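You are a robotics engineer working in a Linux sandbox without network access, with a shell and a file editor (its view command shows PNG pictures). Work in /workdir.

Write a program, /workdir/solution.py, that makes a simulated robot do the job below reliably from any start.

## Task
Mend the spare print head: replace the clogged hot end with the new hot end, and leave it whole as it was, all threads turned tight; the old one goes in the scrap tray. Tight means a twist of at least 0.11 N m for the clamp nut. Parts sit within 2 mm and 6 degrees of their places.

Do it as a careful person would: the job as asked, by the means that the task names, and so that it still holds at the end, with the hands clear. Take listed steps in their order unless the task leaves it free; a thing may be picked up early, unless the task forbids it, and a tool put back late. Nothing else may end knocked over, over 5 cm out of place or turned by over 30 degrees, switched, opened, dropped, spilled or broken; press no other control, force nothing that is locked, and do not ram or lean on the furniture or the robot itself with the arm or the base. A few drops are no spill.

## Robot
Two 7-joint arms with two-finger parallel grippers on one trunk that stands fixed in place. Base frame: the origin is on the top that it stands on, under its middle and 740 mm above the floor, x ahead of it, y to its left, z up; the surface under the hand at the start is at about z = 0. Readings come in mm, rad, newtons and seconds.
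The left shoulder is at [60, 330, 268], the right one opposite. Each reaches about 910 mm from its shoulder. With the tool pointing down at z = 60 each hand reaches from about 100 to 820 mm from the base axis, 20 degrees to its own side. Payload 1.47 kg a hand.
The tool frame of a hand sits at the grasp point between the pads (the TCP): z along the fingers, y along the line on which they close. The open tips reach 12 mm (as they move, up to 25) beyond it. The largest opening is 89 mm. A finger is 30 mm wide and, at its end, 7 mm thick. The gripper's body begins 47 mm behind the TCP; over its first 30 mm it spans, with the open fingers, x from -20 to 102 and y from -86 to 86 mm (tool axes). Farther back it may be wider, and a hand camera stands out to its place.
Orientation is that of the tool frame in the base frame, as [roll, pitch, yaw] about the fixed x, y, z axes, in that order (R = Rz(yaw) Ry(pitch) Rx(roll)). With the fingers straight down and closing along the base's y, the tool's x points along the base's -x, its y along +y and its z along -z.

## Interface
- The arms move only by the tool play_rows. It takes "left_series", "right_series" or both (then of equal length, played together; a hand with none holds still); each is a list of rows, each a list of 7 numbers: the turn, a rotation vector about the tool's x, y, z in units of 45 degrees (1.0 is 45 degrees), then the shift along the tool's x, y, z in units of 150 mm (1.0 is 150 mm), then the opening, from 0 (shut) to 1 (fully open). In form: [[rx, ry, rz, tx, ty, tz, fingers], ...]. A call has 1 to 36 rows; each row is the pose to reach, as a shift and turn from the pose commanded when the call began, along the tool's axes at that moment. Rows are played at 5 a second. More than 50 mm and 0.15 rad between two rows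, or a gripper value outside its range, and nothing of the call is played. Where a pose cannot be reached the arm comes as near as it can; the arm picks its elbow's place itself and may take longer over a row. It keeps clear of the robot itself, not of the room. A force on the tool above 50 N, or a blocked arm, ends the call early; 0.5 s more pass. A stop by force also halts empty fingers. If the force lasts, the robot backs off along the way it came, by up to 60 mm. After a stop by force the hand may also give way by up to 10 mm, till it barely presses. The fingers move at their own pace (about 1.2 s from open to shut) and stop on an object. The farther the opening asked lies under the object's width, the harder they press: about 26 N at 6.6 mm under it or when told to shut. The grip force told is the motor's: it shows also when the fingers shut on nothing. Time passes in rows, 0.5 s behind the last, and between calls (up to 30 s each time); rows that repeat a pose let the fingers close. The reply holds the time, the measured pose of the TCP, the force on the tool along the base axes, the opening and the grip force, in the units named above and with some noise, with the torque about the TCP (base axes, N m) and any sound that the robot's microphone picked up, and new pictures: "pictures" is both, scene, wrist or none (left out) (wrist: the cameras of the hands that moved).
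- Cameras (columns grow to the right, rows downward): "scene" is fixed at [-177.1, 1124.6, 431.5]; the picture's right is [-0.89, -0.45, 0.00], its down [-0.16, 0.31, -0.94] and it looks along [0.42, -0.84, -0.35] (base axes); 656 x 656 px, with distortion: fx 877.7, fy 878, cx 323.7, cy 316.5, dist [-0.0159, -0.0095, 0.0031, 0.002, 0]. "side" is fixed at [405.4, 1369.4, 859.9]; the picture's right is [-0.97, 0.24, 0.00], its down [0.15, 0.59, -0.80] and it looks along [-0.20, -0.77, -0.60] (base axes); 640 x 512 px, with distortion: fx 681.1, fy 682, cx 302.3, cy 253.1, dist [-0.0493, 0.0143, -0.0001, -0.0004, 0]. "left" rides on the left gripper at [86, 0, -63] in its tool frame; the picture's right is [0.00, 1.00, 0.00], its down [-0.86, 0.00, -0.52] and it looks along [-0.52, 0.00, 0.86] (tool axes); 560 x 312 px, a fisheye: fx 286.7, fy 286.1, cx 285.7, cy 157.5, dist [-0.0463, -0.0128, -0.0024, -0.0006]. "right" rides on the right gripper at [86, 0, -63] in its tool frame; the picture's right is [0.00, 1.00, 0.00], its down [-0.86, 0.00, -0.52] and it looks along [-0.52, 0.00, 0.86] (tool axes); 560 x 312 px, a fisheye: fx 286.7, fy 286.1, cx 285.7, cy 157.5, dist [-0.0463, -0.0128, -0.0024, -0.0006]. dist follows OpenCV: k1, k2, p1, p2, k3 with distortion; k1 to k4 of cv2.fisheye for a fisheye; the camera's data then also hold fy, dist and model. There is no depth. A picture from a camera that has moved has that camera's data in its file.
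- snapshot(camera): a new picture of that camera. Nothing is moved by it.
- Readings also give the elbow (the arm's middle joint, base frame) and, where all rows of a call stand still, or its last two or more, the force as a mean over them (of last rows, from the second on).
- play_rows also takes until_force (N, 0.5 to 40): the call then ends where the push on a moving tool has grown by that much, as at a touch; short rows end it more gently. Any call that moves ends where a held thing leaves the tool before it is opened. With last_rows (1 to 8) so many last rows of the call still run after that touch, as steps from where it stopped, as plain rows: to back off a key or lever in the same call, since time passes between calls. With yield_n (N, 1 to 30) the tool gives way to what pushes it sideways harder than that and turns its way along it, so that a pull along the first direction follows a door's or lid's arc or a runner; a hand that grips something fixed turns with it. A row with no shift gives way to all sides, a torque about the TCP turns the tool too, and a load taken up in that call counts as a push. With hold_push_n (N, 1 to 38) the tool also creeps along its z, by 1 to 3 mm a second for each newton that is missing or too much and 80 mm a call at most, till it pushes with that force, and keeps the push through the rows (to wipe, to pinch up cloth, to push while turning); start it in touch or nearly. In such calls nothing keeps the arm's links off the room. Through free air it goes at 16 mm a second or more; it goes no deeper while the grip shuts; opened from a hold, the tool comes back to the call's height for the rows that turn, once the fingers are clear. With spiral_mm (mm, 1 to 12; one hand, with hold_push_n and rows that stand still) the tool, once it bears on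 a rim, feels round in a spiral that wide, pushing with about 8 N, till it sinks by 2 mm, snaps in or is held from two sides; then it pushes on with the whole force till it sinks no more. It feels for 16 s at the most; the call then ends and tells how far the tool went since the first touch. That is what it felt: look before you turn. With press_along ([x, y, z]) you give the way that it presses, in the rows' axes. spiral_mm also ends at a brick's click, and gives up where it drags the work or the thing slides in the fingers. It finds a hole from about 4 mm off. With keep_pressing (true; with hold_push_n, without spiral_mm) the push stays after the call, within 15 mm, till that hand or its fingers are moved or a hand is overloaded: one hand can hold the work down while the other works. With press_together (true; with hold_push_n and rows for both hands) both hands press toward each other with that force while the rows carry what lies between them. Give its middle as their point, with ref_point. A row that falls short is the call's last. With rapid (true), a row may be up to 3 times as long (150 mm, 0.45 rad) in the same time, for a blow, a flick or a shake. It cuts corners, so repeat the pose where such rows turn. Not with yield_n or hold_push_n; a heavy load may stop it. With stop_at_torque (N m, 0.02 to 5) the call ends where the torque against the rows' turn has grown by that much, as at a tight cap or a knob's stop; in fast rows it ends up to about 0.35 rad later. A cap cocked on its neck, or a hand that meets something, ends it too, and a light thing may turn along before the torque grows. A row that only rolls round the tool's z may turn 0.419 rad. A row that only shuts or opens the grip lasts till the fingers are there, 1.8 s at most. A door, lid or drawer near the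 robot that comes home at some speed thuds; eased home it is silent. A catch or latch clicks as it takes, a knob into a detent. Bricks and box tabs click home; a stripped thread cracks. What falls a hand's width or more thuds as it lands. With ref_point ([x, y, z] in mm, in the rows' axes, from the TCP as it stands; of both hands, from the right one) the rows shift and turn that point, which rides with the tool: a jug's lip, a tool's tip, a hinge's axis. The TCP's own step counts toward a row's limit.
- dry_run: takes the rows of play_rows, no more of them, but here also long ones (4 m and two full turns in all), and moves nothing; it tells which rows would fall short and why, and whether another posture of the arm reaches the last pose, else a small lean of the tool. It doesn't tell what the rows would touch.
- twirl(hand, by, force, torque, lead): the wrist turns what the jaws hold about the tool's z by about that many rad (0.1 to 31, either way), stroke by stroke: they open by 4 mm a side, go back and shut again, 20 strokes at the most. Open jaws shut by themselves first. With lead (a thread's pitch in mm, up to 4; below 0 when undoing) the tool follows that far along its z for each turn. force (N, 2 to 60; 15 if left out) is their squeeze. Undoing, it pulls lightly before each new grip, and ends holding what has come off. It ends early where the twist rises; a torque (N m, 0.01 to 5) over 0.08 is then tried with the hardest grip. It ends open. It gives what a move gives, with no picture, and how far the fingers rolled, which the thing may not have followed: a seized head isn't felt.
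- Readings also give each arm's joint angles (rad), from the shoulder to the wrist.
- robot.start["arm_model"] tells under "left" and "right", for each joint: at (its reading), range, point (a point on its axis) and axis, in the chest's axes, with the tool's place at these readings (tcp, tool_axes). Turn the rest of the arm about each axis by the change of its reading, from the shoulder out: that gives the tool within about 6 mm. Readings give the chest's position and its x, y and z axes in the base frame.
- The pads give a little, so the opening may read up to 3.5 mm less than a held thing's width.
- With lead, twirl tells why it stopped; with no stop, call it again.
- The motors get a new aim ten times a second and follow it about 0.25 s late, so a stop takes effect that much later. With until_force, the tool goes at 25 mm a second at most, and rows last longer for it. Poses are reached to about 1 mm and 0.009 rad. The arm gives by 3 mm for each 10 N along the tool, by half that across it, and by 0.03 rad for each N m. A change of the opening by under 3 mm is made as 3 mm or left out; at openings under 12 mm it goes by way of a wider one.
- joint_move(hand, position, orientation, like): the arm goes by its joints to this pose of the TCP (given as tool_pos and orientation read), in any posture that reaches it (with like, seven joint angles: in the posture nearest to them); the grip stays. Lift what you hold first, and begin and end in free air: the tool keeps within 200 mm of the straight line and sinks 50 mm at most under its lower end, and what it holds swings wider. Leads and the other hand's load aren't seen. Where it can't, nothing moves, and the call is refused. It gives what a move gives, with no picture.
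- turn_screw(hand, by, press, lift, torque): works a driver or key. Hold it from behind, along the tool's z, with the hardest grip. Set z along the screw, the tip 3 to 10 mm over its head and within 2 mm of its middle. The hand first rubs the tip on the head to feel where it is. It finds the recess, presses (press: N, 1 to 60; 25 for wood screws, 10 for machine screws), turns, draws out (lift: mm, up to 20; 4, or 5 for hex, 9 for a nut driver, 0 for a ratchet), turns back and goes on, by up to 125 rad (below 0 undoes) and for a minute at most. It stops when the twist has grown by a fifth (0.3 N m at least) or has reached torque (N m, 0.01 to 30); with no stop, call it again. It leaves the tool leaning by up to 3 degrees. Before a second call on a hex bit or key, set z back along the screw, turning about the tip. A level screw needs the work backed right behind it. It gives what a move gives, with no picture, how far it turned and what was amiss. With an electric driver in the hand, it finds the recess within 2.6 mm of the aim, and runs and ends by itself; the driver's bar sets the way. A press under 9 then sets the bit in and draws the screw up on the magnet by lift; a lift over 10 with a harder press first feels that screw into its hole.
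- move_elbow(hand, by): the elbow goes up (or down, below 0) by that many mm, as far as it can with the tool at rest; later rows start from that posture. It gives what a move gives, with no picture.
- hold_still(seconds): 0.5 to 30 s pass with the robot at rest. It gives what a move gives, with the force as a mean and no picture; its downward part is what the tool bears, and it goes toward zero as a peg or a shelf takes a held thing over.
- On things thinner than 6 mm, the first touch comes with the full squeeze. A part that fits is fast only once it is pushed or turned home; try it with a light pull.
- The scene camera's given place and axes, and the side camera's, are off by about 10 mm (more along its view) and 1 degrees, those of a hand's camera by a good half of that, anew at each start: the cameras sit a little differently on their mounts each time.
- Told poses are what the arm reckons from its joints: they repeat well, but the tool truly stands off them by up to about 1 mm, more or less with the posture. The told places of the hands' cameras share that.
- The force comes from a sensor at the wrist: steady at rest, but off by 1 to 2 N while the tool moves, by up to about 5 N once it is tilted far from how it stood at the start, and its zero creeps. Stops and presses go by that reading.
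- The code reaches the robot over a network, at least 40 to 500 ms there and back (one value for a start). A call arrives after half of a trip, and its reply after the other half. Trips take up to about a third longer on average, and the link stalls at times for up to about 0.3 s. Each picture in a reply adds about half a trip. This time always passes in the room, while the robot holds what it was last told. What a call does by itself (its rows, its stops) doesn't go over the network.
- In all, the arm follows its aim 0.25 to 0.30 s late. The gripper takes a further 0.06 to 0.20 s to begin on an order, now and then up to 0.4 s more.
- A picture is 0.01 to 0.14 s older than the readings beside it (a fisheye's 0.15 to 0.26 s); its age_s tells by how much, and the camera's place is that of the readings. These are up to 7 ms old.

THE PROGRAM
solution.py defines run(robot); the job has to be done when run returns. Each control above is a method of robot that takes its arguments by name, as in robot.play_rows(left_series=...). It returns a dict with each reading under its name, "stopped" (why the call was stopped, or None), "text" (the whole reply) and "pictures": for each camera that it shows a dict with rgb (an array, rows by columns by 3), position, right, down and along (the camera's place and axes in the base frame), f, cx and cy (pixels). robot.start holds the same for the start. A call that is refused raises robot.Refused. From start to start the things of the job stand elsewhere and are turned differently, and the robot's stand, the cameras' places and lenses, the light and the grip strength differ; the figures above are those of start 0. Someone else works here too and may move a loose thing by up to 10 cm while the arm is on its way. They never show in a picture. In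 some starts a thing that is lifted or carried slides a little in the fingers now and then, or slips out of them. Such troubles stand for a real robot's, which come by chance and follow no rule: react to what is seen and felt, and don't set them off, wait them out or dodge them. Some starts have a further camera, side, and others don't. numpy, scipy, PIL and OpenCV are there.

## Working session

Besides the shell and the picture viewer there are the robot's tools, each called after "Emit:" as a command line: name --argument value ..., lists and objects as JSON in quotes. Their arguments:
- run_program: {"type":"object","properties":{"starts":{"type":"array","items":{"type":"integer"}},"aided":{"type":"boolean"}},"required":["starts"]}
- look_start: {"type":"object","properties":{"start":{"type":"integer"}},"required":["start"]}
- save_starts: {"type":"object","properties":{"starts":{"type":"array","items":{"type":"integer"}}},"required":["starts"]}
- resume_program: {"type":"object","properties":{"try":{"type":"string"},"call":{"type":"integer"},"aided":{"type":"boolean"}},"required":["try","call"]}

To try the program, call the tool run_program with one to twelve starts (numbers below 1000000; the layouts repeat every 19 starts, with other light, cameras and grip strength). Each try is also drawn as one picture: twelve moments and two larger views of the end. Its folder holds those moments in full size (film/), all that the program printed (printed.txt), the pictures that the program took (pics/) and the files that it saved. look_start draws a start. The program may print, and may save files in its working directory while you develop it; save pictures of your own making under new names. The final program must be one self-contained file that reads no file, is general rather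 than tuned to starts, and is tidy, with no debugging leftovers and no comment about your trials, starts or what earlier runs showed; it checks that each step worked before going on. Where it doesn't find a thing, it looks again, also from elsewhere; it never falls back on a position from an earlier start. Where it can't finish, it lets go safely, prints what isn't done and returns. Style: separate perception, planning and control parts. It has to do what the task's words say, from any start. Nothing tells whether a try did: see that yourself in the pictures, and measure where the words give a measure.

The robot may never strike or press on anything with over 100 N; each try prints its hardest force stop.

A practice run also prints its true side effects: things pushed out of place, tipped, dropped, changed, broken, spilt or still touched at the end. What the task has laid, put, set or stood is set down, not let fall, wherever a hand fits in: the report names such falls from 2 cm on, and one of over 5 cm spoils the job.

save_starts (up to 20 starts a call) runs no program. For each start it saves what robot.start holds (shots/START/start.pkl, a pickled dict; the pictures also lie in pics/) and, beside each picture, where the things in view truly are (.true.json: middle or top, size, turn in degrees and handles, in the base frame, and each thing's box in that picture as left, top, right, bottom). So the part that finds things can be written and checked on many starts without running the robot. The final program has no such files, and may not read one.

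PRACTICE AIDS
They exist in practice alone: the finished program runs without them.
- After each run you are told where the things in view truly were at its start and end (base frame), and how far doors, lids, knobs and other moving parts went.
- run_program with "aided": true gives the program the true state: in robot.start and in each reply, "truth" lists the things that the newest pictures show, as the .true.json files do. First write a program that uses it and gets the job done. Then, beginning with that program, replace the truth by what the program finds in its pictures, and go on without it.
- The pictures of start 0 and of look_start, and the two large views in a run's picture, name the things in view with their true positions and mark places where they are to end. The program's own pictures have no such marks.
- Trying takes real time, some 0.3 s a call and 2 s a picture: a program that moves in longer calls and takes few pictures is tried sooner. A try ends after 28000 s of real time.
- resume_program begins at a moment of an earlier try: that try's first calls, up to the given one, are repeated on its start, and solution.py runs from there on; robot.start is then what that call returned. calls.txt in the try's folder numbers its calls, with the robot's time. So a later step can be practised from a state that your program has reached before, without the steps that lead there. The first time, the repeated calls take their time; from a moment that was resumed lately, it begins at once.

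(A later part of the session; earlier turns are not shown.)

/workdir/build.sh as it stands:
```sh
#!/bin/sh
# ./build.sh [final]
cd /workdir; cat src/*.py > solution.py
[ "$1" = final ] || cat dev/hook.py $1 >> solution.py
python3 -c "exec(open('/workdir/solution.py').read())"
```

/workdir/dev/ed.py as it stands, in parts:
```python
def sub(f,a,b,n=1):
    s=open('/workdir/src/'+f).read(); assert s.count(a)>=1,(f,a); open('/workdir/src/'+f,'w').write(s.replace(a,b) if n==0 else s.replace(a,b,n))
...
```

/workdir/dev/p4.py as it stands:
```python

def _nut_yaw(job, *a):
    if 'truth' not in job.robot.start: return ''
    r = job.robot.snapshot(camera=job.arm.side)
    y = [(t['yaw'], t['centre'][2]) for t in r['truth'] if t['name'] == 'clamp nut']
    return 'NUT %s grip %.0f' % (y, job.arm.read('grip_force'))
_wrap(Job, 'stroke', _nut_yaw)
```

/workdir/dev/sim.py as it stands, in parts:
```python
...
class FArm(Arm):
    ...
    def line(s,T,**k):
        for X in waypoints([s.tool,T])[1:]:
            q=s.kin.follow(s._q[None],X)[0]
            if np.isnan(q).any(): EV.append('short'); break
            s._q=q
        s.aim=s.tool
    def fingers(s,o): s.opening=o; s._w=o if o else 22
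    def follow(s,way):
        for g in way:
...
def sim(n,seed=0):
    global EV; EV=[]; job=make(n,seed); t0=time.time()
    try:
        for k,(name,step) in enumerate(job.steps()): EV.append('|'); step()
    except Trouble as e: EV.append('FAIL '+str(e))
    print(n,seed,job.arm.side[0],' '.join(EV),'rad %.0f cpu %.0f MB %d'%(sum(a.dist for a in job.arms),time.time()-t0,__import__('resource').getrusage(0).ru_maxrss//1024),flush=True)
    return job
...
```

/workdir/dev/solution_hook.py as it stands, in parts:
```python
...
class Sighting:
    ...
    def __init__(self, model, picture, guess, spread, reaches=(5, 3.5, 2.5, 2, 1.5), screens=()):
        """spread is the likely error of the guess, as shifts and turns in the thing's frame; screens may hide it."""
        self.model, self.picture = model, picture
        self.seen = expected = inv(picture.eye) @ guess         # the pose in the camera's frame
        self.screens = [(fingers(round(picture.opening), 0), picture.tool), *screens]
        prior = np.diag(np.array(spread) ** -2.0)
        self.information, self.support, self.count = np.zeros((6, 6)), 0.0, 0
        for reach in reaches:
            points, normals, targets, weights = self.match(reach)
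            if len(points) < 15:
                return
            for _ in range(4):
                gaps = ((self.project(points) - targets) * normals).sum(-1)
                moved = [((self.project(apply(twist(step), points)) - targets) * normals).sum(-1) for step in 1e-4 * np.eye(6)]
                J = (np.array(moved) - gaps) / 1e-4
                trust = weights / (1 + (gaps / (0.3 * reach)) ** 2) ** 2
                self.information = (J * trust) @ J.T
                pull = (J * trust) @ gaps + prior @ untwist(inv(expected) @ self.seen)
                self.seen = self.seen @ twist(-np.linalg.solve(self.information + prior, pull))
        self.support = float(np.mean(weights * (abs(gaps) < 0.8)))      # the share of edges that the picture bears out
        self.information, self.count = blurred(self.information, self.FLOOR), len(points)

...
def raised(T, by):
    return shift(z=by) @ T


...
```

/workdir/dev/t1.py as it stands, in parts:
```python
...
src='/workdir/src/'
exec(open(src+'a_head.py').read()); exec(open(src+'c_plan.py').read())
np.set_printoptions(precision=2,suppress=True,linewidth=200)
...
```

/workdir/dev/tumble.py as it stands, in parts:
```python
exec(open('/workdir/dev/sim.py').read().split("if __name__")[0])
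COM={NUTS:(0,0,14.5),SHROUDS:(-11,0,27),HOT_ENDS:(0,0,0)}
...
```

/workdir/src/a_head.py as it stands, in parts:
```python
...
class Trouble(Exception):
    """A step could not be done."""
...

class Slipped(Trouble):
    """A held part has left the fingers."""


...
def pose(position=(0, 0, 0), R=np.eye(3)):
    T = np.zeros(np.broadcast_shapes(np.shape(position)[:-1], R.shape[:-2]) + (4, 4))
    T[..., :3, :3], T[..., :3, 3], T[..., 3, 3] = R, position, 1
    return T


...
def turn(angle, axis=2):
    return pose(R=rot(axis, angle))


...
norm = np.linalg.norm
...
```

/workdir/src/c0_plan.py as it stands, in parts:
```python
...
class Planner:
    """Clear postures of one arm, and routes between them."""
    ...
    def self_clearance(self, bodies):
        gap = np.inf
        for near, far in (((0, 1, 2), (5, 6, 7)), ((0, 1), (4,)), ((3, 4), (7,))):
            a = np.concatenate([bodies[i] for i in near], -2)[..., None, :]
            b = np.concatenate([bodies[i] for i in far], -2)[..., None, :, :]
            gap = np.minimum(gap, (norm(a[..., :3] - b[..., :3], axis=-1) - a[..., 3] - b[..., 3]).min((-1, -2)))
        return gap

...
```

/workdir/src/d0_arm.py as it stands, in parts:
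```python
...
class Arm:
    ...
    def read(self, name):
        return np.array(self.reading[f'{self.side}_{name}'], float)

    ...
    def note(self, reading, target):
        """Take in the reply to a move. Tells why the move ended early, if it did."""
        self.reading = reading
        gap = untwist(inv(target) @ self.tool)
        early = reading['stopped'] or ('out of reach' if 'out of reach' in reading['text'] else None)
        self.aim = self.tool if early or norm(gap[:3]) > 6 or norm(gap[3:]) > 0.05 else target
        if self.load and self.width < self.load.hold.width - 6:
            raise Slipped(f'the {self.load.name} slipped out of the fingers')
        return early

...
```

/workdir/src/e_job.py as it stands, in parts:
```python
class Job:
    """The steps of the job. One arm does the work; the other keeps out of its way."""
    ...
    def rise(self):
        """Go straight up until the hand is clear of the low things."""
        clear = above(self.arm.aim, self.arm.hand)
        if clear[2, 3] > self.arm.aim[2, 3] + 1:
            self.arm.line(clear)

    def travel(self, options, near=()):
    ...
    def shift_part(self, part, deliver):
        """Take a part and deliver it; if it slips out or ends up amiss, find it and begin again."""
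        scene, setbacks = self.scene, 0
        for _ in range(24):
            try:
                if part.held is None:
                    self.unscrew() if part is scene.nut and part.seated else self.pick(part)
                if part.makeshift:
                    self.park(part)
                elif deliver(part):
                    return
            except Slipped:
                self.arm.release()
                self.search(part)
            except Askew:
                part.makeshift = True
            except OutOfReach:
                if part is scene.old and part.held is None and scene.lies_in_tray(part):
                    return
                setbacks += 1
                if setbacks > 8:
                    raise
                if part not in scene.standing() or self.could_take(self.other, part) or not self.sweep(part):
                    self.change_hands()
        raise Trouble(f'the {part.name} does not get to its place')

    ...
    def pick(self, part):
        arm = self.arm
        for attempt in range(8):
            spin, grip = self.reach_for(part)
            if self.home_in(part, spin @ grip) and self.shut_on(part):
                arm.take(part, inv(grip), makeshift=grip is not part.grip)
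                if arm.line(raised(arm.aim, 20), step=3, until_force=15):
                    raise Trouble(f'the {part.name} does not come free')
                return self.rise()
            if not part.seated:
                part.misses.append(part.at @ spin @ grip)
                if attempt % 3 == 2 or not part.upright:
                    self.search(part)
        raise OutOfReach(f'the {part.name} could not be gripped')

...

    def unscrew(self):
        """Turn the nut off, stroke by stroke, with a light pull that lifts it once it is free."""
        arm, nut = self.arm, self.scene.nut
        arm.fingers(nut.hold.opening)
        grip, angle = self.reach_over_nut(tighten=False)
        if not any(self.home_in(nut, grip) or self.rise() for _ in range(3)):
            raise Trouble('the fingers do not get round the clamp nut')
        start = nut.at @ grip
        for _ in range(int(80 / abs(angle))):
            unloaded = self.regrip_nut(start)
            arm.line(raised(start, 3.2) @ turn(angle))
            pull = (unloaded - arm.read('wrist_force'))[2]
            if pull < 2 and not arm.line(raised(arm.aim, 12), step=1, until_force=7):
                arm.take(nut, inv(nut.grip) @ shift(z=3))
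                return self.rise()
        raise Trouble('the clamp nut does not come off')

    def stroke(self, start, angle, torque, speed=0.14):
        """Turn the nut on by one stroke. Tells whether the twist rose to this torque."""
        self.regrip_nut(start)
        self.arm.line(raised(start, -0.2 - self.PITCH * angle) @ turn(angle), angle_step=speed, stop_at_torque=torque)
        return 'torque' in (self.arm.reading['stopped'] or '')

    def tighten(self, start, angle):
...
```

```bash
cd /workdir && python3 - <<'E'
exec(open('/workdir/dev/ed.py').read())
sub('c0_plan.py','''        gap = np.inf
        for near, far in (((0, 1, 2), (5, 6, 7)), ((0, 1), (4,)), ((3, 4), (7,))):''','''        gap, bodies = np.inf, [*bodies, bodies[2][..., :3, :]]      # the last is the upper arm's bulge at the shoulder
        for near, far in (((0, 1, 2), (5, 6, 7)), ((0, 1, 8), (4,)), ((3, 4), (7,))):''')
sub('a_head.py','''class Slipped(Trouble):''','''class Cramped(Trouble):
    """The robot has stopped the arm, which has to take up the work again in another posture."""


class Slipped(Trouble):''')
sub('d0_arm.py','''        early = reading['stopped'] or ('out of reach' if 'out of reach' in reading['text'] else None)
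''','''        early = reading['stopped'] or ('out of reach' if 'out of reach' in reading['text'] else '')
        if 'blocked' in early:
            self.planner.shunned.append(self.q)
''')
f='e_job.py'
sub(f,'''        if clear[2, 3] > self.arm.aim[2, 3] + 1:
            self.arm.line(clear)
''','''        for _ in range(4):
            if clear[2, 3] < self.arm.aim[2, 3] + 1 or 'blocked' not in self.arm.line(clear):
                break
''')
sub(f,'''            except Askew:
                part.makeshift = True
''','''            except Askew:
                part.makeshift = True
            except Cramped:
                self.arm.fingers(part.hold.opening)
''')
sub(f,'''                if arm.line(raised(arm.aim, 20), step=3, until_force=15):
                    raise Trouble(f'the {part.name} does not come free')
''','''                if 'force' in arm.line(raised(arm.aim, 20), step=3, until_force=15):
                    raise Slipped(f'the {part.name} does not come along')
''')
sub(f,'''    def unscrew(self):''','''    def turn_nut(self, target, **options):
        """Turn the gripped nut until the tool is at a pose. Tells whether the twist ended that early."""
        early = self.arm.line(target, **options)
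        if 'blocked' in early:
            raise Cramped(early)
        return 'torque' in early

    def unscrew(self):''')
sub(f,'''            arm.line(raised(start, 3.2) @ turn(angle))
''','''            self.turn_nut(raised(start, 3.2) @ turn(angle))
''')
sub(f,'''        self.arm.line(raised(start, -0.2 - self.PITCH * angle) @ turn(angle), angle_step=speed, stop_at_torque=torque)
        return 'torque' in (self.arm.reading['stopped'] or '')
''','''        return self.turn_nut(raised(start, -0.2 - self.PITCH * angle) @ turn(angle), angle_step=speed, stop_at_torque=torque)
''')
E
sed -i 's/        s.aim=s.tool\n    def fingers/XX/' dev/sim.py && python3 - <<'E'
s=open('/workdir/dev/sim.py').read()
s=s.replace("""            s._q=q
        s.aim=s.tool
""","""            s._q=q
        s.aim=s.tool; return ''
""",1)
open('/workdir/dev/sim.py','w').write(s)
E
cat > dev/p5.py <<'E'

def _old_self(self, bodies):
    gap = np.inf
    for near, far in (((0, 1, 2), (5, 6, 7)), ((0, 1), (4,)), ((3, 4), (7,))):
        a = np.concatenate([bodies[i] for i in near], -2)[..., None, :]
        b = np.concatenate([bodies[i] for i in far], -2)[..., None, :, :]
        gap = np.minimum(gap, (norm(a[..., :3] - b[..., :3], axis=-1) - a[..., 3] - b[..., 3]).min((-1, -2)))
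    return gap
Planner.self_clearance = _old_self
E
./build.sh && python3 dev/t25.py 2>&1 | head -9 | cut -c1-110; head -5 dev/lib.py; OMP_NUM_THREADS=1 timeout 560 python3 dev/sim.py [0]
```

```text
[-3.05433 -2.02458 -3.05433 -0.05236 -3.05433 -1.65806 -3.05433] [3.05433 2.05949 3.05433 3.15905 3.05433 3.10
[-0.822  1.77   1.958  2.958 -1.225  1.836 -0.07 ] self 13 0-2:-19 1-6:38 1-7:48 2-4:13 2-5:27 2-6:55 5-7:39 |
[-0.843  1.731  1.958  2.96  -1.215  1.798 -1.908] self 12 0-2:-18 0-7:54 1-6:38 1-7:46 2-4:12 2-5:27 2-6:55 5
[-0.82   1.778  1.955  2.958 -1.232  1.847 -2.637] self 13 0-2:-19 0-7:63 1-6:38 1-7:35 2-4:13 2-5:27 2-6:55 2
[-0.653  2.054  1.969  2.925 -1.292  2.143 -3.068] self 19 0-2:-23 1-6:48 1-7:44 2-4:19 2-5:34 2-6:62 2-7:46 5
[ 2.2  -1.46 -0.94  2.91 -0.92  1.59 -0.17] self 99 0-2:-14 2-4:25 5-7:39 | mast [214, 267, 338, 502, 404, 287
[-0.32  0.98  2.06  2.69  2.25 -1.24 -2.57] self 38 0-2:-7 1-6:67 1-7:38 2-4:25 2-5:60 2-6:58 2-7:40 4-6:17 4-
[ 2.32  -1.77  -1.184  2.958 -1.225  1.836 -2.6  ] self 60 0-2:-19 0-7:60 2-4:25 5-7:39 | mast [214, 267, 341,
[ 2.32  -1.77  -1.184  2.958 -1.225  1.836 -0.07 ] self 92 0-2:-19 2-4:25 5-7:39 | mast [214, 267, 341, 466, 3
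import sys, pickle, time, glob, json, os
_src='/workdir/src/'
for _f in sorted(glob.glob(_src+'[a-e]*.py')): exec(compile(open(_f).read(),_f,'exec'))
np.set_printoptions(precision=2,suppress=True,linewidth=200)
def tool_of(r,s): return pose(r[s+'_tool_pos'],Rotation.from_euler('xyz',r[s+'_orientation']).as_matrix())
0 0 l | 8.2 inf swap | -2.6 | | | | | 2.6 rad 33 cpu 24 MB 119
1 0 l | 2.3 inf swap | -2.6 | | | | | 2.6 rad 29 cpu 26 MB 119
3 0 l | 2.2 inf swap | -2.6 | | | | | 2.6 rad 27 cpu 23 MB 126
2 0 r | inf 3.6 swap | -2.6 | | tilt | | | 2.6 rad 37 cpu 52 MB 127
4 0 l | 6.7 inf swap | -2.6 | | | | | 2.6 rad 33 cpu 28 MB 126
5 0 l | 3.8 inf swap | -2.6 | | | | | 2.6 rad 21 cpu 20 MB 127
6 0 r | 24.3 12.9 swap | -2.6 | | | | | 2.6 rad 42 cpu 19 MB 126
8 0 l | 1.3 inf swap | -2.6 | | | | | 2.6 rad 29 cpu 23 MB 126
7 0 l | 8.5 10.0 swap | -2.6 | | | | | 2.6 rad 25 cpu 27 MB 127
9 0 l | 3.6 21.6 swap | -2.6 | | tilt | | | 2.6 rad 32 cpu 26 MB 126
10 0 l | 3.3 inf swap | -2.6 | | | | | 2.6 rad 26 cpu 24 MB 127
12 0 l | 3.4 inf swap | -2.6 | | | | | 2.6 rad 38 cpu 25 MB 127
11 0 l | 5.7 inf swap | -2.6 | | | | | 2.6 rad 31 cpu 27 MB 127
13 0 l | 7.3 inf swap | -2.6 | | | | | 2.6 rad 35 cpu 24 MB 127
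14 0 l | 1.3 inf swap | -2.6 | | | | | 2.6 rad 34 cpu 29 MB 127
16 0 l | 4.1 inf swap | -2.6 | | | | | 2.6 rad 27 cpu 20 MB 127
15 0 l | 3.7 5.1 swap | -2.6 | | | | | 2.6 rad 32 cpu 32 MB 127
17 0 l | 1.3 inf swap | -2.6 | | | | | 2.6 rad 31 cpu 24 MB 127
18 0 l | 2.5 4.0 swap | -2.6 | | | | | 2.0 rad 21 cpu 24 MB 127
```

```bash
cd /workdir && cat dev/p4.py dev/p5.py > dev/p45.py && ./build.sh dev/p45.py
```

```text
(no output)
```

Emit:
run_program --starts '[1009]' --aided true

```text
start 1009: the program ran to its end; ended at 901 s after 474 calls; force stops 0; side effects: none; picture: runs/038_start1009/film.png
truly, at the start (base frame, mm): new hot end middle [362.0, -245.0, 11.0], turned 88.0 degrees; fan shroud middle [112.0, -143.0, 50.0], turned -45.0 degrees; clamp nut middle [139.0, -135.0, 70.0], turned -45.0 degrees; clogged hot end middle [99.0, -156.0, 44.0], turned -45.0 degrees; scrap top [2.0, -187.0, 4.0], turned -92.0 degrees; leaflet middle [353.0, -9.0, 133.0], turned -46.0 degrees; axle pin middle [376.0, -529.0, 7.0], turned -130.0 degrees; axle pin middle [333.0, -487.0, 7.0], turned -125.0 degrees; axle pin middle [418.0, -572.0, 7.0], turned -135.0 degrees; ball bearing middle [479.0, -423.0, 15.0], turned 45.0 degrees; ball bearing middle [451.0, -395.0, 15.0], turned 45.0 degrees; ball bearing middle [507.0, -452.0, 15.0], turned 45.0 degrees; ball bearing middle [427.0, -371.0, 16.0], turned -45.0 degrees; turntable base middle [558.0, -615.0, 30.0], turned -45.0 degrees; leaflet middle [749.0, -425.0, 133.0], turned -45.0 degrees
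truly, at the end (base frame, mm): new hot end middle [98.0, -156.0, 44.0], turned -45.0 degrees; fan shroud middle [112.0, -143.0, 50.0], turned -46.0 degrees; clamp nut middle [139.0, -135.0, 70.0], turned 168.0 degrees; clogged hot end middle [4.0, -188.0, 15.0], turned -32.0 degrees; scrap top [2.0, -187.0, 4.0], turned -92.0 degrees; leaflet middle [353.0, -9.0, 133.0], turned -46.0 degrees; scrap tray middle [2.0, -187.0, 13.0], turned -92.0 degrees; ball bearing middle [427.0, -371.0, 16.0], turned -45.0 degrees; ball bearing middle [451.0, -395.0, 15.0], turned 45.0 degrees; axle pin middle [333.0, -487.0, 7.0], turned -125.0 degrees; ball bearing middle [479.0, -423.0, 15.0], turned 45.0 degrees
calls 474 pics 41 real 775 cpu 57 MB 352
```

```bash
cd /workdir && grep -n "blocked\|Cramped\|unscrew\|reach_over\|travel \[90\]" runs/038_start1009/log.txt | cut -c1-260; python3 dev/sum.py 038 | cut -c1-300
```

```text
43: unscrew  -> None 
45:  reach_over_nut  -> [(0.00 0.00 38.50 | 180.0 0.0 -80.0),-2.60] 
46:   travel [90] [print_head] -> 14 q [2.14, -1.39, -0.91, 2.92, -0.89, 1.53, 2.58]
315:  reach_over_nut  -> [(0.00 0.00 38.50 | 180.0 0.0 60.0),2.60] 
316:   travel [90] [print_head] -> 3 q [-0.32, 0.98, 2.06, 2.68, 2.26, -1.24, -2.58]
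1009 low6 uinf u4.83 19:change_hands  257:slide i[[0.07,-0.24,0.72,0.0,0.7,-0.32],pic30] i[[0.26,0.01,0.22,0.04,-0.34,-0.24],pic35] i[[0.02,-0.03,0.24,0.09,0.65,0.0],pic40]
```

```bash
cd /workdir && cat >> dev/p45.py <<'E'

_en = Planner.entries
def _en2(self, poses, hand, obstacles):
    q, c = _en(self, poses, hand, obstacles)
    if _S.get('force') and not self.shunned:
        k = (q[:, 2] > 1.5) & (q[:, 4] < 0) & (abs(q[:, 6]) < 0.4)
        return q[k], c[k]
    return q, c
Planner.entries = _en2
_ron = Job.reach_over_nut
def _ron2(self, tighten):
    _S['force'] = not tighten
    try: return _ron(self, tighten)
    finally: _S['force'] = False
Job.reach_over_nut = _ron2
E
./build.sh dev/p45.py
```

```text
(no output)
```

Emit:
run_program --starts '[1009,1028]' --aided true

```text
start 1009: the program ran to its end; ended at 1668 s after 1033 calls; force stops 0; side effects: none; picture: runs/039_start1009/film.png
truly, at the start (base frame, mm): new hot end middle [362.0, -245.0, 11.0], turned 88.0 degrees; fan shroud middle [112.0, -143.0, 50.0], turned -45.0 degrees; clamp nut middle [139.0, -135.0, 70.0], turned -45.0 degrees; clogged hot end middle [99.0, -156.0, 44.0], turned -45.0 degrees; scrap top [2.0, -187.0, 4.0], turned -92.0 degrees; leaflet middle [353.0, -9.0, 133.0], turned -46.0 degrees; axle pin middle [376.0, -529.0, 7.0], turned -130.0 degrees; axle pin middle [333.0, -487.0, 7.0], turned -125.0 degrees; axle pin middle [418.0, -572.0, 7.0], turned -135.0 degrees; ball bearing middle [479.0, -423.0, 15.0], turned 45.0 degrees; ball bearing middle [451.0, -395.0, 15.0], turned 45.0 degrees; ball bearing middle [507.0, -452.0, 15.0], turned 45.0 degrees; ball bearing middle [427.0, -371.0, 16.0], turned -45.0 degrees; turntable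 base middle [558.0, -615.0, 30.0], turned -45.0 degrees; leaflet middle [749.0, -425.0, 133.0], turned -45.0 degrees
truly, at the end (base frame, mm): new hot end middle [362.0, -245.0, 11.0], turned 88.0 degrees; fan shroud middle [234.0, -130.0, 19.0], turned -90.0 degrees; clamp nut middle [180.0, -69.0, 11.0], turned -37.0 degrees; clogged hot end middle [643.0, -264.0, 14.0], turned -64.0 degrees; scrap top [2.0, -187.0, 4.0], turned -92.0 degrees; scrap tray middle [2.0, -187.0, 13.0], turned -92.0 degrees; leaflet middle [353.0, -9.0, 133.0], turned -46.0 degrees
Stopped: the clogged hot end is not to be found. Not done: put the clogged hot end in the scrap tray; put in the new hot end; put on the fan shroud; put on the clamp nut and tighten it.
calls 1033 pics 146 real 1427 cpu 329 MB 349

start 1028: the program ran to its end; ended at 1010 s after 573 calls; force stops 0; side effects: none; picture: runs/039_start1028/film.png
truly, at the start (base frame, mm): new hot end middle [362.0, -245.0, 11.0], turned 88.0 degrees; fan shroud middle [112.0, -143.0, 50.0], turned -45.0 degrees; clamp nut middle [139.0, -135.0, 70.0], turned -45.0 degrees; clogged hot end middle [99.0, -156.0, 44.0], turned -45.0 degrees; scrap top [2.0, -187.0, 4.0], turned -92.0 degrees; leaflet middle [353.0, -9.0, 133.0], turned -46.0 degrees; ball bearing middle [479.0, -423.0, 15.0], turned 45.0 degrees; ball bearing middle [507.0, -452.0, 15.0], turned 45.0 degrees; ball bearing middle [451.0, -395.0, 15.0], turned 45.0 degrees; ball bearing middle [427.0, -371.0, 16.0], turned -45.0 degrees; axle pin middle [376.0, -529.0, 7.0], turned -130.0 degrees; axle pin middle [418.0, -572.0, 7.0], turned -135.0 degrees; axle pin middle [333.0, -487.0, 7.0], turned -125.0 degrees;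 turntable base middle [558.0, -615.0, 30.0], turned -45.0 degrees; leaflet middle [749.0, -425.0, 133.0], turned -45.0 degrees
truly, at the end (base frame, mm): new hot end middle [99.0, -156.0, 44.0], turned -45.0 degrees; fan shroud middle [112.0, -143.0, 50.0], turned -45.0 degrees; clamp nut middle [139.0, -135.0, 70.0], turned -173.0 degrees; clogged hot end middle [0.0, -176.0, 15.0], turned -32.0 degrees; scrap top [2.0, -187.0, 4.0], turned -92.0 degrees; leaflet middle [353.0, -9.0, 133.0], turned -46.0 degrees; scrap tray middle [2.0, -187.0, 13.0], turned -92.0 degrees; ball bearing middle [427.0, -371.0, 16.0], turned -45.0 degrees; ball bearing middle [451.0, -395.0, 15.0], turned 45.0 degrees; axle pin middle [333.0, -487.0, 7.0], turned -125.0 degrees
calls 573 pics 49 real 996 cpu 91 MB 353
```

```bash
cd /workdir && for s in 1009 1028; do grep -n "blocked\|Cramped\| unscrew\|travel \[90\]\|Slipped" runs/039_start$s/log.txt | sed -e 's/ F \[[^]]*\]//' | cut -c1-220; echo; done; n=$(grep -n "shift_part clogged" runs/039_start1009/log.txt | cut -d: -f1); sed -n "$n,+75p" runs/039_start1009/log.txt | sed -e 's/ q \[[^]]*\]//' | cut -c1-190
```

```text
43: unscrew  !! Cramped("stopped in row 3 (right hand): the arm was blocked (arm near the robot's body); the commanded pose is now the measured one")
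46:   travel [90] [print_head] -> 4 q [-0.9, 1.52, 2.19, 2.91, -0.96, 1.66, -0.13]
117:   #154 t275 p9 [139.2, -134.6, 100.5] yaw -162 w 31.3 Mz 0.03 q [-0.8, 1.7, 2.0, 3.0, -1.2, 1.8, -1.3] stops so far: 1 stopped in row 7 (right hand): the arm was blocked (arm near the robot's body) err [0.3, 0.2, 2.
135:  turn_nut (138.91 -134.85 100.90 | 180.0 -0.0 -85.8) !! Cramped("stopped in row 3 (right hand): the arm was blocked (arm near the robot's body); the commanded pose is now the measured one")
136:   #165 t299 p20 [139.2, -135.0, 97.7] yaw 136 w 21.3 Mz 0.02 q [-0.8, 1.7, 2.0, 3.0, -1.2, 1.8, -0.2] stops so far: 2 stopped in row 3 (right hand): the arm was blocked (arm near the robot's body) err [0.3, -0.2, -3
138: unscrew  -> None 
140:   travel [90] [print_head] -> 4 q [-0.96, 1.44, 2.22, 2.92, -0.91, 1.57, -0.18]
254: scrap clogged_end !! Slipped('the clogged hot end slipped out of the fingers')
255:  carry_over clogged_end [36] [scrap_tray] !! Slipped('the clogged hot end slipped out of the fingers')
256:   travel [36] [scrap_tray] !! Slipped('the clogged hot end slipped out of the fingers')

42: unscrew  !! Cramped("stopped in row 15 (right hand): the arm was blocked (arm near the robot's body); the commanded pose is now the measured one")
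45:   travel [90] [print_head] -> 4 q [-0.9, 1.52, 2.19, 2.91, -0.96, 1.66, -0.13]
109:   #141 t231 p9 [140.3, -135.7, 99.5] yaw -86 w 31.2 Mz 0.00 q [-0.8, 1.7, 2.0, 3.0, -1.2, 1.8, -2.7] stops so far: 1 stopped in row 2 (right hand): the arm was blocked (arm near the robot's body) err [0.2, 0.2, 2.2]
116:   #145 t237 p9 [140.1, -136.0, 99.1] yaw -86 w 31.2 Mz 0.00 q [-0.8, 1.9, 2.0, 3.0, -1.2, 1.9, -2.6] stops so far: 2 stopped in row 2 (right hand): the arm was blocked (arm near the robot's body) err [-0.0, -0.1, 1.
133:  turn_nut (140.11 -135.93 100.50 | 180.0 -0.0 -86.0) !! Cramped("stopped in row 15 (right hand): the arm was blocked (arm near the robot's body); the commanded pose is now the measured one")
134:   #155 t259 p20 [140.3, -135.5, 97.2] yaw -133 w 21.2 Mz 0.01 q [-0.8, 1.8, 2.0, 3.0, -1.2, 1.8, -1.8] stops so far: 3 stopped in row 15 (right hand): the arm was blocked (arm near the robot's body) err [0.2, 0.4, -
136: unscrew  !! Cramped("stopped in row 8 (right hand): the arm was blocked (arm near the robot's body); the commanded pose is now the measured one")
138:   travel [90] [print_head] -> 0 q [-0.92, 1.5, 2.2, 2.91, -0.94, 1.64, 1.25]
185:  turn_nut (140.12 -135.82 100.42 | -180.0 0.0 -166.2) !! Cramped("stopped in row 8 (right hand): the arm was blocked (arm near the robot's body); the commanded pose is now the measured one")
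186:   #190 t328 p20 [140.2, -135.7, 99.4] yaw 89 w 20.8 Mz -0.01 q [-0.8, 1.7, 2.0, 3.0, -1.2, 1.8, 0.6] stops so far: 4 stopped in row 8 (right hand): the arm was blocked (arm near the robot's body) err [0.1, 0.1, -1.0
188: unscrew  -> None 
190:   travel [90] [print_head] -> 0 q [-0.96, 1.45, 2.21, 2.92, -0.92, 1.59, 1.22]
474:   travel [90] [print_head] -> 6 q [2.23, -1.52, -0.95, 2.91, -0.95, 1.65, -0.84]

shift_part clogged_end  !! Trouble('the clogged hot end is not to be found')
 pick clogged_end -> None 
  reach_for clogged_end -> [(0.00 0.00 0.00 | 0.0 0.0 0.0),(0.00 0.00 19.50 | 180.0 0.0 0.0)] 
   #240 t446 p4 [221.1, -130.0, 140.0] yaw 0 w 58.1 F [0.2, 0.1, -0.4] Mz 0.02 stops so far: 2 err [-0.3, -0.0, 0.0]
   #241 t448 p2 [221.2, -130.0, 139.8] yaw 0 w 34.0 F [0.0, 0.2, -0.4] Mz 0.01 stops so far: 2 err [-0.2, -0.0, -0.2]
   travel [[0,[(98.52 -155.85 140.00 | -180.0 -0.0 45.1),(98.52 -155.85 63.50 | -180.0 -0.0 45.1)]]] [print_head] -> 0
    #242 t449 j0 [97.9, -156.5, 140.2] yaw 45 w 34.0 F [-0.6, 0.1, -0.6] Mz 0.02 stops so far: 2 err [-0.6, -0.6, 0.2]
  home_in clogged_end (0.00 0.00 19.50 | 180.0 0.0 0.0) -> True 
   sight_head pic24 -> (112.86 -141.38 0.34 | 0.0 0.0 45.0) 
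   #245 t453 p3 {'until': 8}[98.7, -155.8, 99.2] yaw 45 w 34.0 F [-0.3, 0.2, -0.3] Mz 0.03 stops so far: 2 err [0.3, -0.0, 0.4]
   sight_head pic25 -> (113.31 -141.37 0.38 | 0.0 0.0 45.2) 
   #248 t457 p2 {'until': 8}[98.9, -155.3, 75.9] yaw 45 w 34.0 F [0.4, -0.1, -0.2] Mz 0.03 stops so far: 2 err [-0.0, 0.5, 0.0]
   #249 t459 p9 {'until': 5}[99.0, -155.4, 64.1] yaw 45 w 34.0 F [-0.2, 0.0, -0.3] Mz 0.03 stops so far: 2 err [0.1, 0.4, 0.2]
  shut_on clogged_end -> True 
   #250 t461 p2 [99.0, -155.3, 64.1] yaw 45 w 21.9 F [-0.1, -0.1, -0.1] Mz 0.03 stops so far: 2 err [0.1, 0.5, 0.2]
  #251 t463 p8 {'until': 15}[98.6, -155.8, 84.1] yaw 45 w 21.9 F [0.1, 0.0, -1.2] Mz 0.03 stops so far: 2 err [-0.3, 0.0, 0.2]
  #252 t465 p4 [98.6, -155.9, 140.4] yaw 45 w 21.9 F [0.3, 0.2, -0.6] Mz 0.02 stops so far: 2 err [-0.3, -0.1, 0.4]
 scrap clogged_end !! Slipped('the clogged hot end slipped out of the fingers')
  carry_over clogged_end [36] [scrap_tray] !! Slipped('the clogged hot end slipped out of the fingers')
   travel [36] [scrap_tray] !! Slipped('the clogged hot end slipped out of the fingers')
    #253 t473 j0 [103.9, -172.0, 150.7] yaw 68 w 21.9 F [0.0, 0.2, -0.9] Mz 0.02 stops so far: 2 err [0.3, 0.1, -0.2]
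    #254 t474 j0 [102.5, -171.2, 174.1] yaw 88 w 21.9 F [0.2, 0.0, -0.7] Mz 0.01 stops so far: 2 err [0.3, 0.4, -0.5]
    #255 t476 j0 [86.7, -156.2, 203.6] yaw 110 w 21.9 F [0.0, -0.3, -0.5] Mz 0.03 stops so far: 2 err [0.1, 0.1, 0.3]
    #256 t477 j0 [143.3, -170.4, 162.4] yaw 26 w 21.9 F [0.4, 0.4, -0.3] Mz 0.00 stops so far: 2 err [0.8, 0.8, 0.3]
    #257 joint_move REFUSED it found no way there; nothing moved
    #258 t484 j0 [236.6, -188.5, 155.3] yaw 38 w 21.9 F [-0.2, -0.3, -0.4] Mz 0.05 stops so far: 2 err [1.0, 0.4, 0.5]
    #259 t485 j0 [320.8, -189.3, 228.7] yaw 47 w 21.9 F [0.5, -0.6, -0.8] Mz -0.01 stops so far: 2 err [0.6, -0.1, 0.9]
    #260 t487 j0 [388.8, -208.1, 286.0] yaw 43 w 21.9 F [0.4, 0.3, -0.7] Mz -0.02 stops so far: 2 err [0.2, -0.4, 0.0]
    #261 t489 j0 [460.4, -290.7, 356.4] yaw 28 w 21.9 F [-0.2, -0.3, -0.6] Mz 0.04 stops so far: 2 err [-0.1, -0.0, 0.3]
    #262 t491 j0 [511.6, -219.7, 348.3] yaw 18 w 21.9 F [-0.8, -0.3, -0.5] Mz 0.03 stops so far: 2 err [0.4, -0.2, 0.5]
    #263 t492 j0 [511.5, -219.6, 348.3] yaw 18 w 0.0 F [-0.6, -0.5, -0.6] Mz 0.04 heard: thud stops so far: 2 stopped (right hand): the held thing left the tool err [-50.2, -3.7, -30.7]
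 #264 t494 p2 [511.5, -219.7, 348.2] yaw 18 w 34.0 F [-0.7, -0.6, -0.6] Mz 0.04 stops so far: 2 err [0.0, -0.1, -0.1]
 search clogged_end !! Trouble('the clogged hot end is not to be found')
  travel [24] -> 1
   #265 t495 j0 [544.0, -202.2, 243.6] yaw 30 w 34.0 F [-0.3, -0.2, -0.7] Mz 0.04 stops so far: 2 err [0.1, 0.1, 0.4]
  confirm clogged_end [(168.54 -66.28 10.80 | 0.0 0.0 150.0),(281.77 173.34 10.80 | 0.0 0.0 162.1),(12.67 -20.49 10.80 | 0.0 0.0 -35.7)] -> False 
   study clogged_end -> False 
    travel [36] -> 4
     #268 t500 j0 [530.9, -208.6, 252.8] yaw 36 w 34.0 F [-0.5, 0.2, -0.6] Mz 0.03 stops so far: 2 err [0.3, 0.1, 0.2]
     #269 t501 j0 [519.9, -246.4, 324.2] yaw 38 w 34.0 F [-0.2, -0.3, -0.4] Mz 0.03 stops so far: 2 err [0.2, 0.9, 0.5]
     #270 t502 j0 [383.5, -118.6, 266.2] yaw 64 w 34.0 F [-0.4, 0.4, -0.6] Mz 0.04 stops so far: 2 err [-0.1, 0.4, 0.1]
     #271 t504 j0 [221.6, -67.4, 229.0] yaw 86 w 34.0 F [0.4, 0.9, -1.0] Mz 0.10 stops so far: 2 err [0.3, 0.4, -0.5]
     #272 t505 j0 [206.8, -55.5, 166.1] yaw 101 w 34.0 F [-0.2, 0.2, -0.2] Mz 0.03 stops so far: 2 err [-0.2, -0.3, -0.6]
     #273 t506 j0 [179.6, -42.4, 118.8] yaw 120 w 34.0 F [-0.3, -0.1, -0.8] Mz 0.04 stops so far: 2 err [-0.1, 0.1, -0.2]
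    travel [36] !! OutOfReach('no clear posture for the arm')
     #276 t509 p2 [179.7, -42.9, 140.3] yaw 120 w 34.0 F [0.1, 0.1, -0.7] Mz 0.03 stops so far: 2 err [-0.0, -0.4, 0.3]
    travel [36] -> 18
     #277 t511 j0 [142.9, -35.4, 179.7] yaw 149 w 34.0 F [-0.2, 0.2, -0.6] Mz 0.03 stops so far: 2 err [0.2, 0.1, 0.3]
     #278 t512 j0 [104.2, -39.2, 216.5] yaw -180 w 34.0 F [-0.1, 0.8, -0.7] Mz 0.06 stops so far: 2 err [-0.2, 0.3, 0.8]
    travel [36] !! OutOfReach('no clear posture for the arm')
    travel [36] -> 1
     #281 t515 j0 [125.0, -39.1, 212.7] yaw 154 w 34.0 F [0.1, 0.8, -1.0] Mz 0.07 stops so far: 2 err [-0.1, 0.5, -0.3]
     #282 t517 j0 [146.5, -40.8, 210.4] yaw 129 w 34.0 F [0.1, 0.3, -0.4] Mz 0.04 stops so far: 2 err [0.4, 0.0, -0.4]
     #283 t518 j0 [167.7, -42.8, 209.1] yaw 105 w 34.0 F [0.1, 0.2, -0.4] Mz 0.04 stops so far: 2 err [0.5, 0.0, 0.3]
     #284 t520 j0 [187.9, -45.8, 207.2] yaw 80 w 34.0 F [-0.2, 0.3, -0.7] Mz 0.04 stops so far: 2 err [-0.2, -0.1, 0.1]
     #285 t521 j0 [209.4, -49.2, 205.7] yaw 55 w 34.0 F [-0.3, 0.8, -0.5] Mz 0.04 stops so far: 2 err [0.4, 0.2, -0.0]
     #286 t522 j0 [229.7, -54.2, 205.2] yaw 30 w 34.0 F [0.3, 0.2, -0.7] Mz 0.03 stops so far: 2 err [0.1, -0.3, 0.6]
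    study [pic27,pic28,pic29] (112.92 -141.40 0.00 | 0.0 -0.0 45.1) [[,(112.92 -141.40 0.00 | 0.0 -0.0 45.1)]]  -> False (168.54 -66.28 10.80 | 0.0 0.0 150.0) up 0 seat 0 score 0.27
   study clogged_end -> False 
    travel [36] !! OutOfReach('no clear posture for the arm')
    travel [36] !! OutOfReach('no clear posture for the arm')
    travel [36] !! OutOfReach('no clear posture for the arm')
    travel [36] !! OutOfReach('no clear posture for the arm')
    travel [36] !! OutOfReach('no clear posture for the arm')
    travel [36] !! OutOfReach('no clear posture for the arm')
   study clogged_end -> False 
    travel [36] -> 10
     #289 t530 j0 [185.8, -40.6, 185.1] yaw 8 w 34.0 F [-0.5, 0.5, -0.1] Mz 0.03 stops so far: 2 err [-0.0, -0.2, 0.0]
     #290 t531 j0 [143.8, -34.8, 164.0] yaw -15 w 34.0 F [0.1, -0.1, -1.3] Mz 0.03 stops so far: 2 err [-0.2, -0.0, 0.1]
     #291 t533 j0 [105.0, -36.5, 142.0] yaw -37 w 34.0 F [-0.2, 0.1, -0.6] Mz 0.04 stops so far: 2 err [-0.1, 0.3, 0.2]
     #292 t534 j0 [70.6, -46.2, 118.7] yaw -60 w 34.0 F [-0.4, 0.3, -0.1] Mz 0.03 stops so far: 2 err [0.0, -0.4, -0.3]
    travel [36] !! OutOfReach('no clear posture for the arm')
     #295 t537 p2 [70.5, -46.2, 140.1] yaw -60 w 34.0 F [-0.1, -0.1, -0.5] Mz 0.03 stops so far: 2 err [-0.1, -0.4, 0.1]
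    travel [36] -> 0
     #296 t538 j0 [67.6, -28.0, 172.8] yaw -30 w 34.0 F [-0.1, 0.2, -0.4] Mz 0.02 stops so far: 2 err [0.2, -0.1, 0.7]
     #297 t540 j0 [65.9, -12.4, 204.7] yaw 0 w 34.0 F [-0.4, 0.3, -0.6] Mz 0.03 stops so far: 2 err [-0.1, 0.2, 0.1]
```

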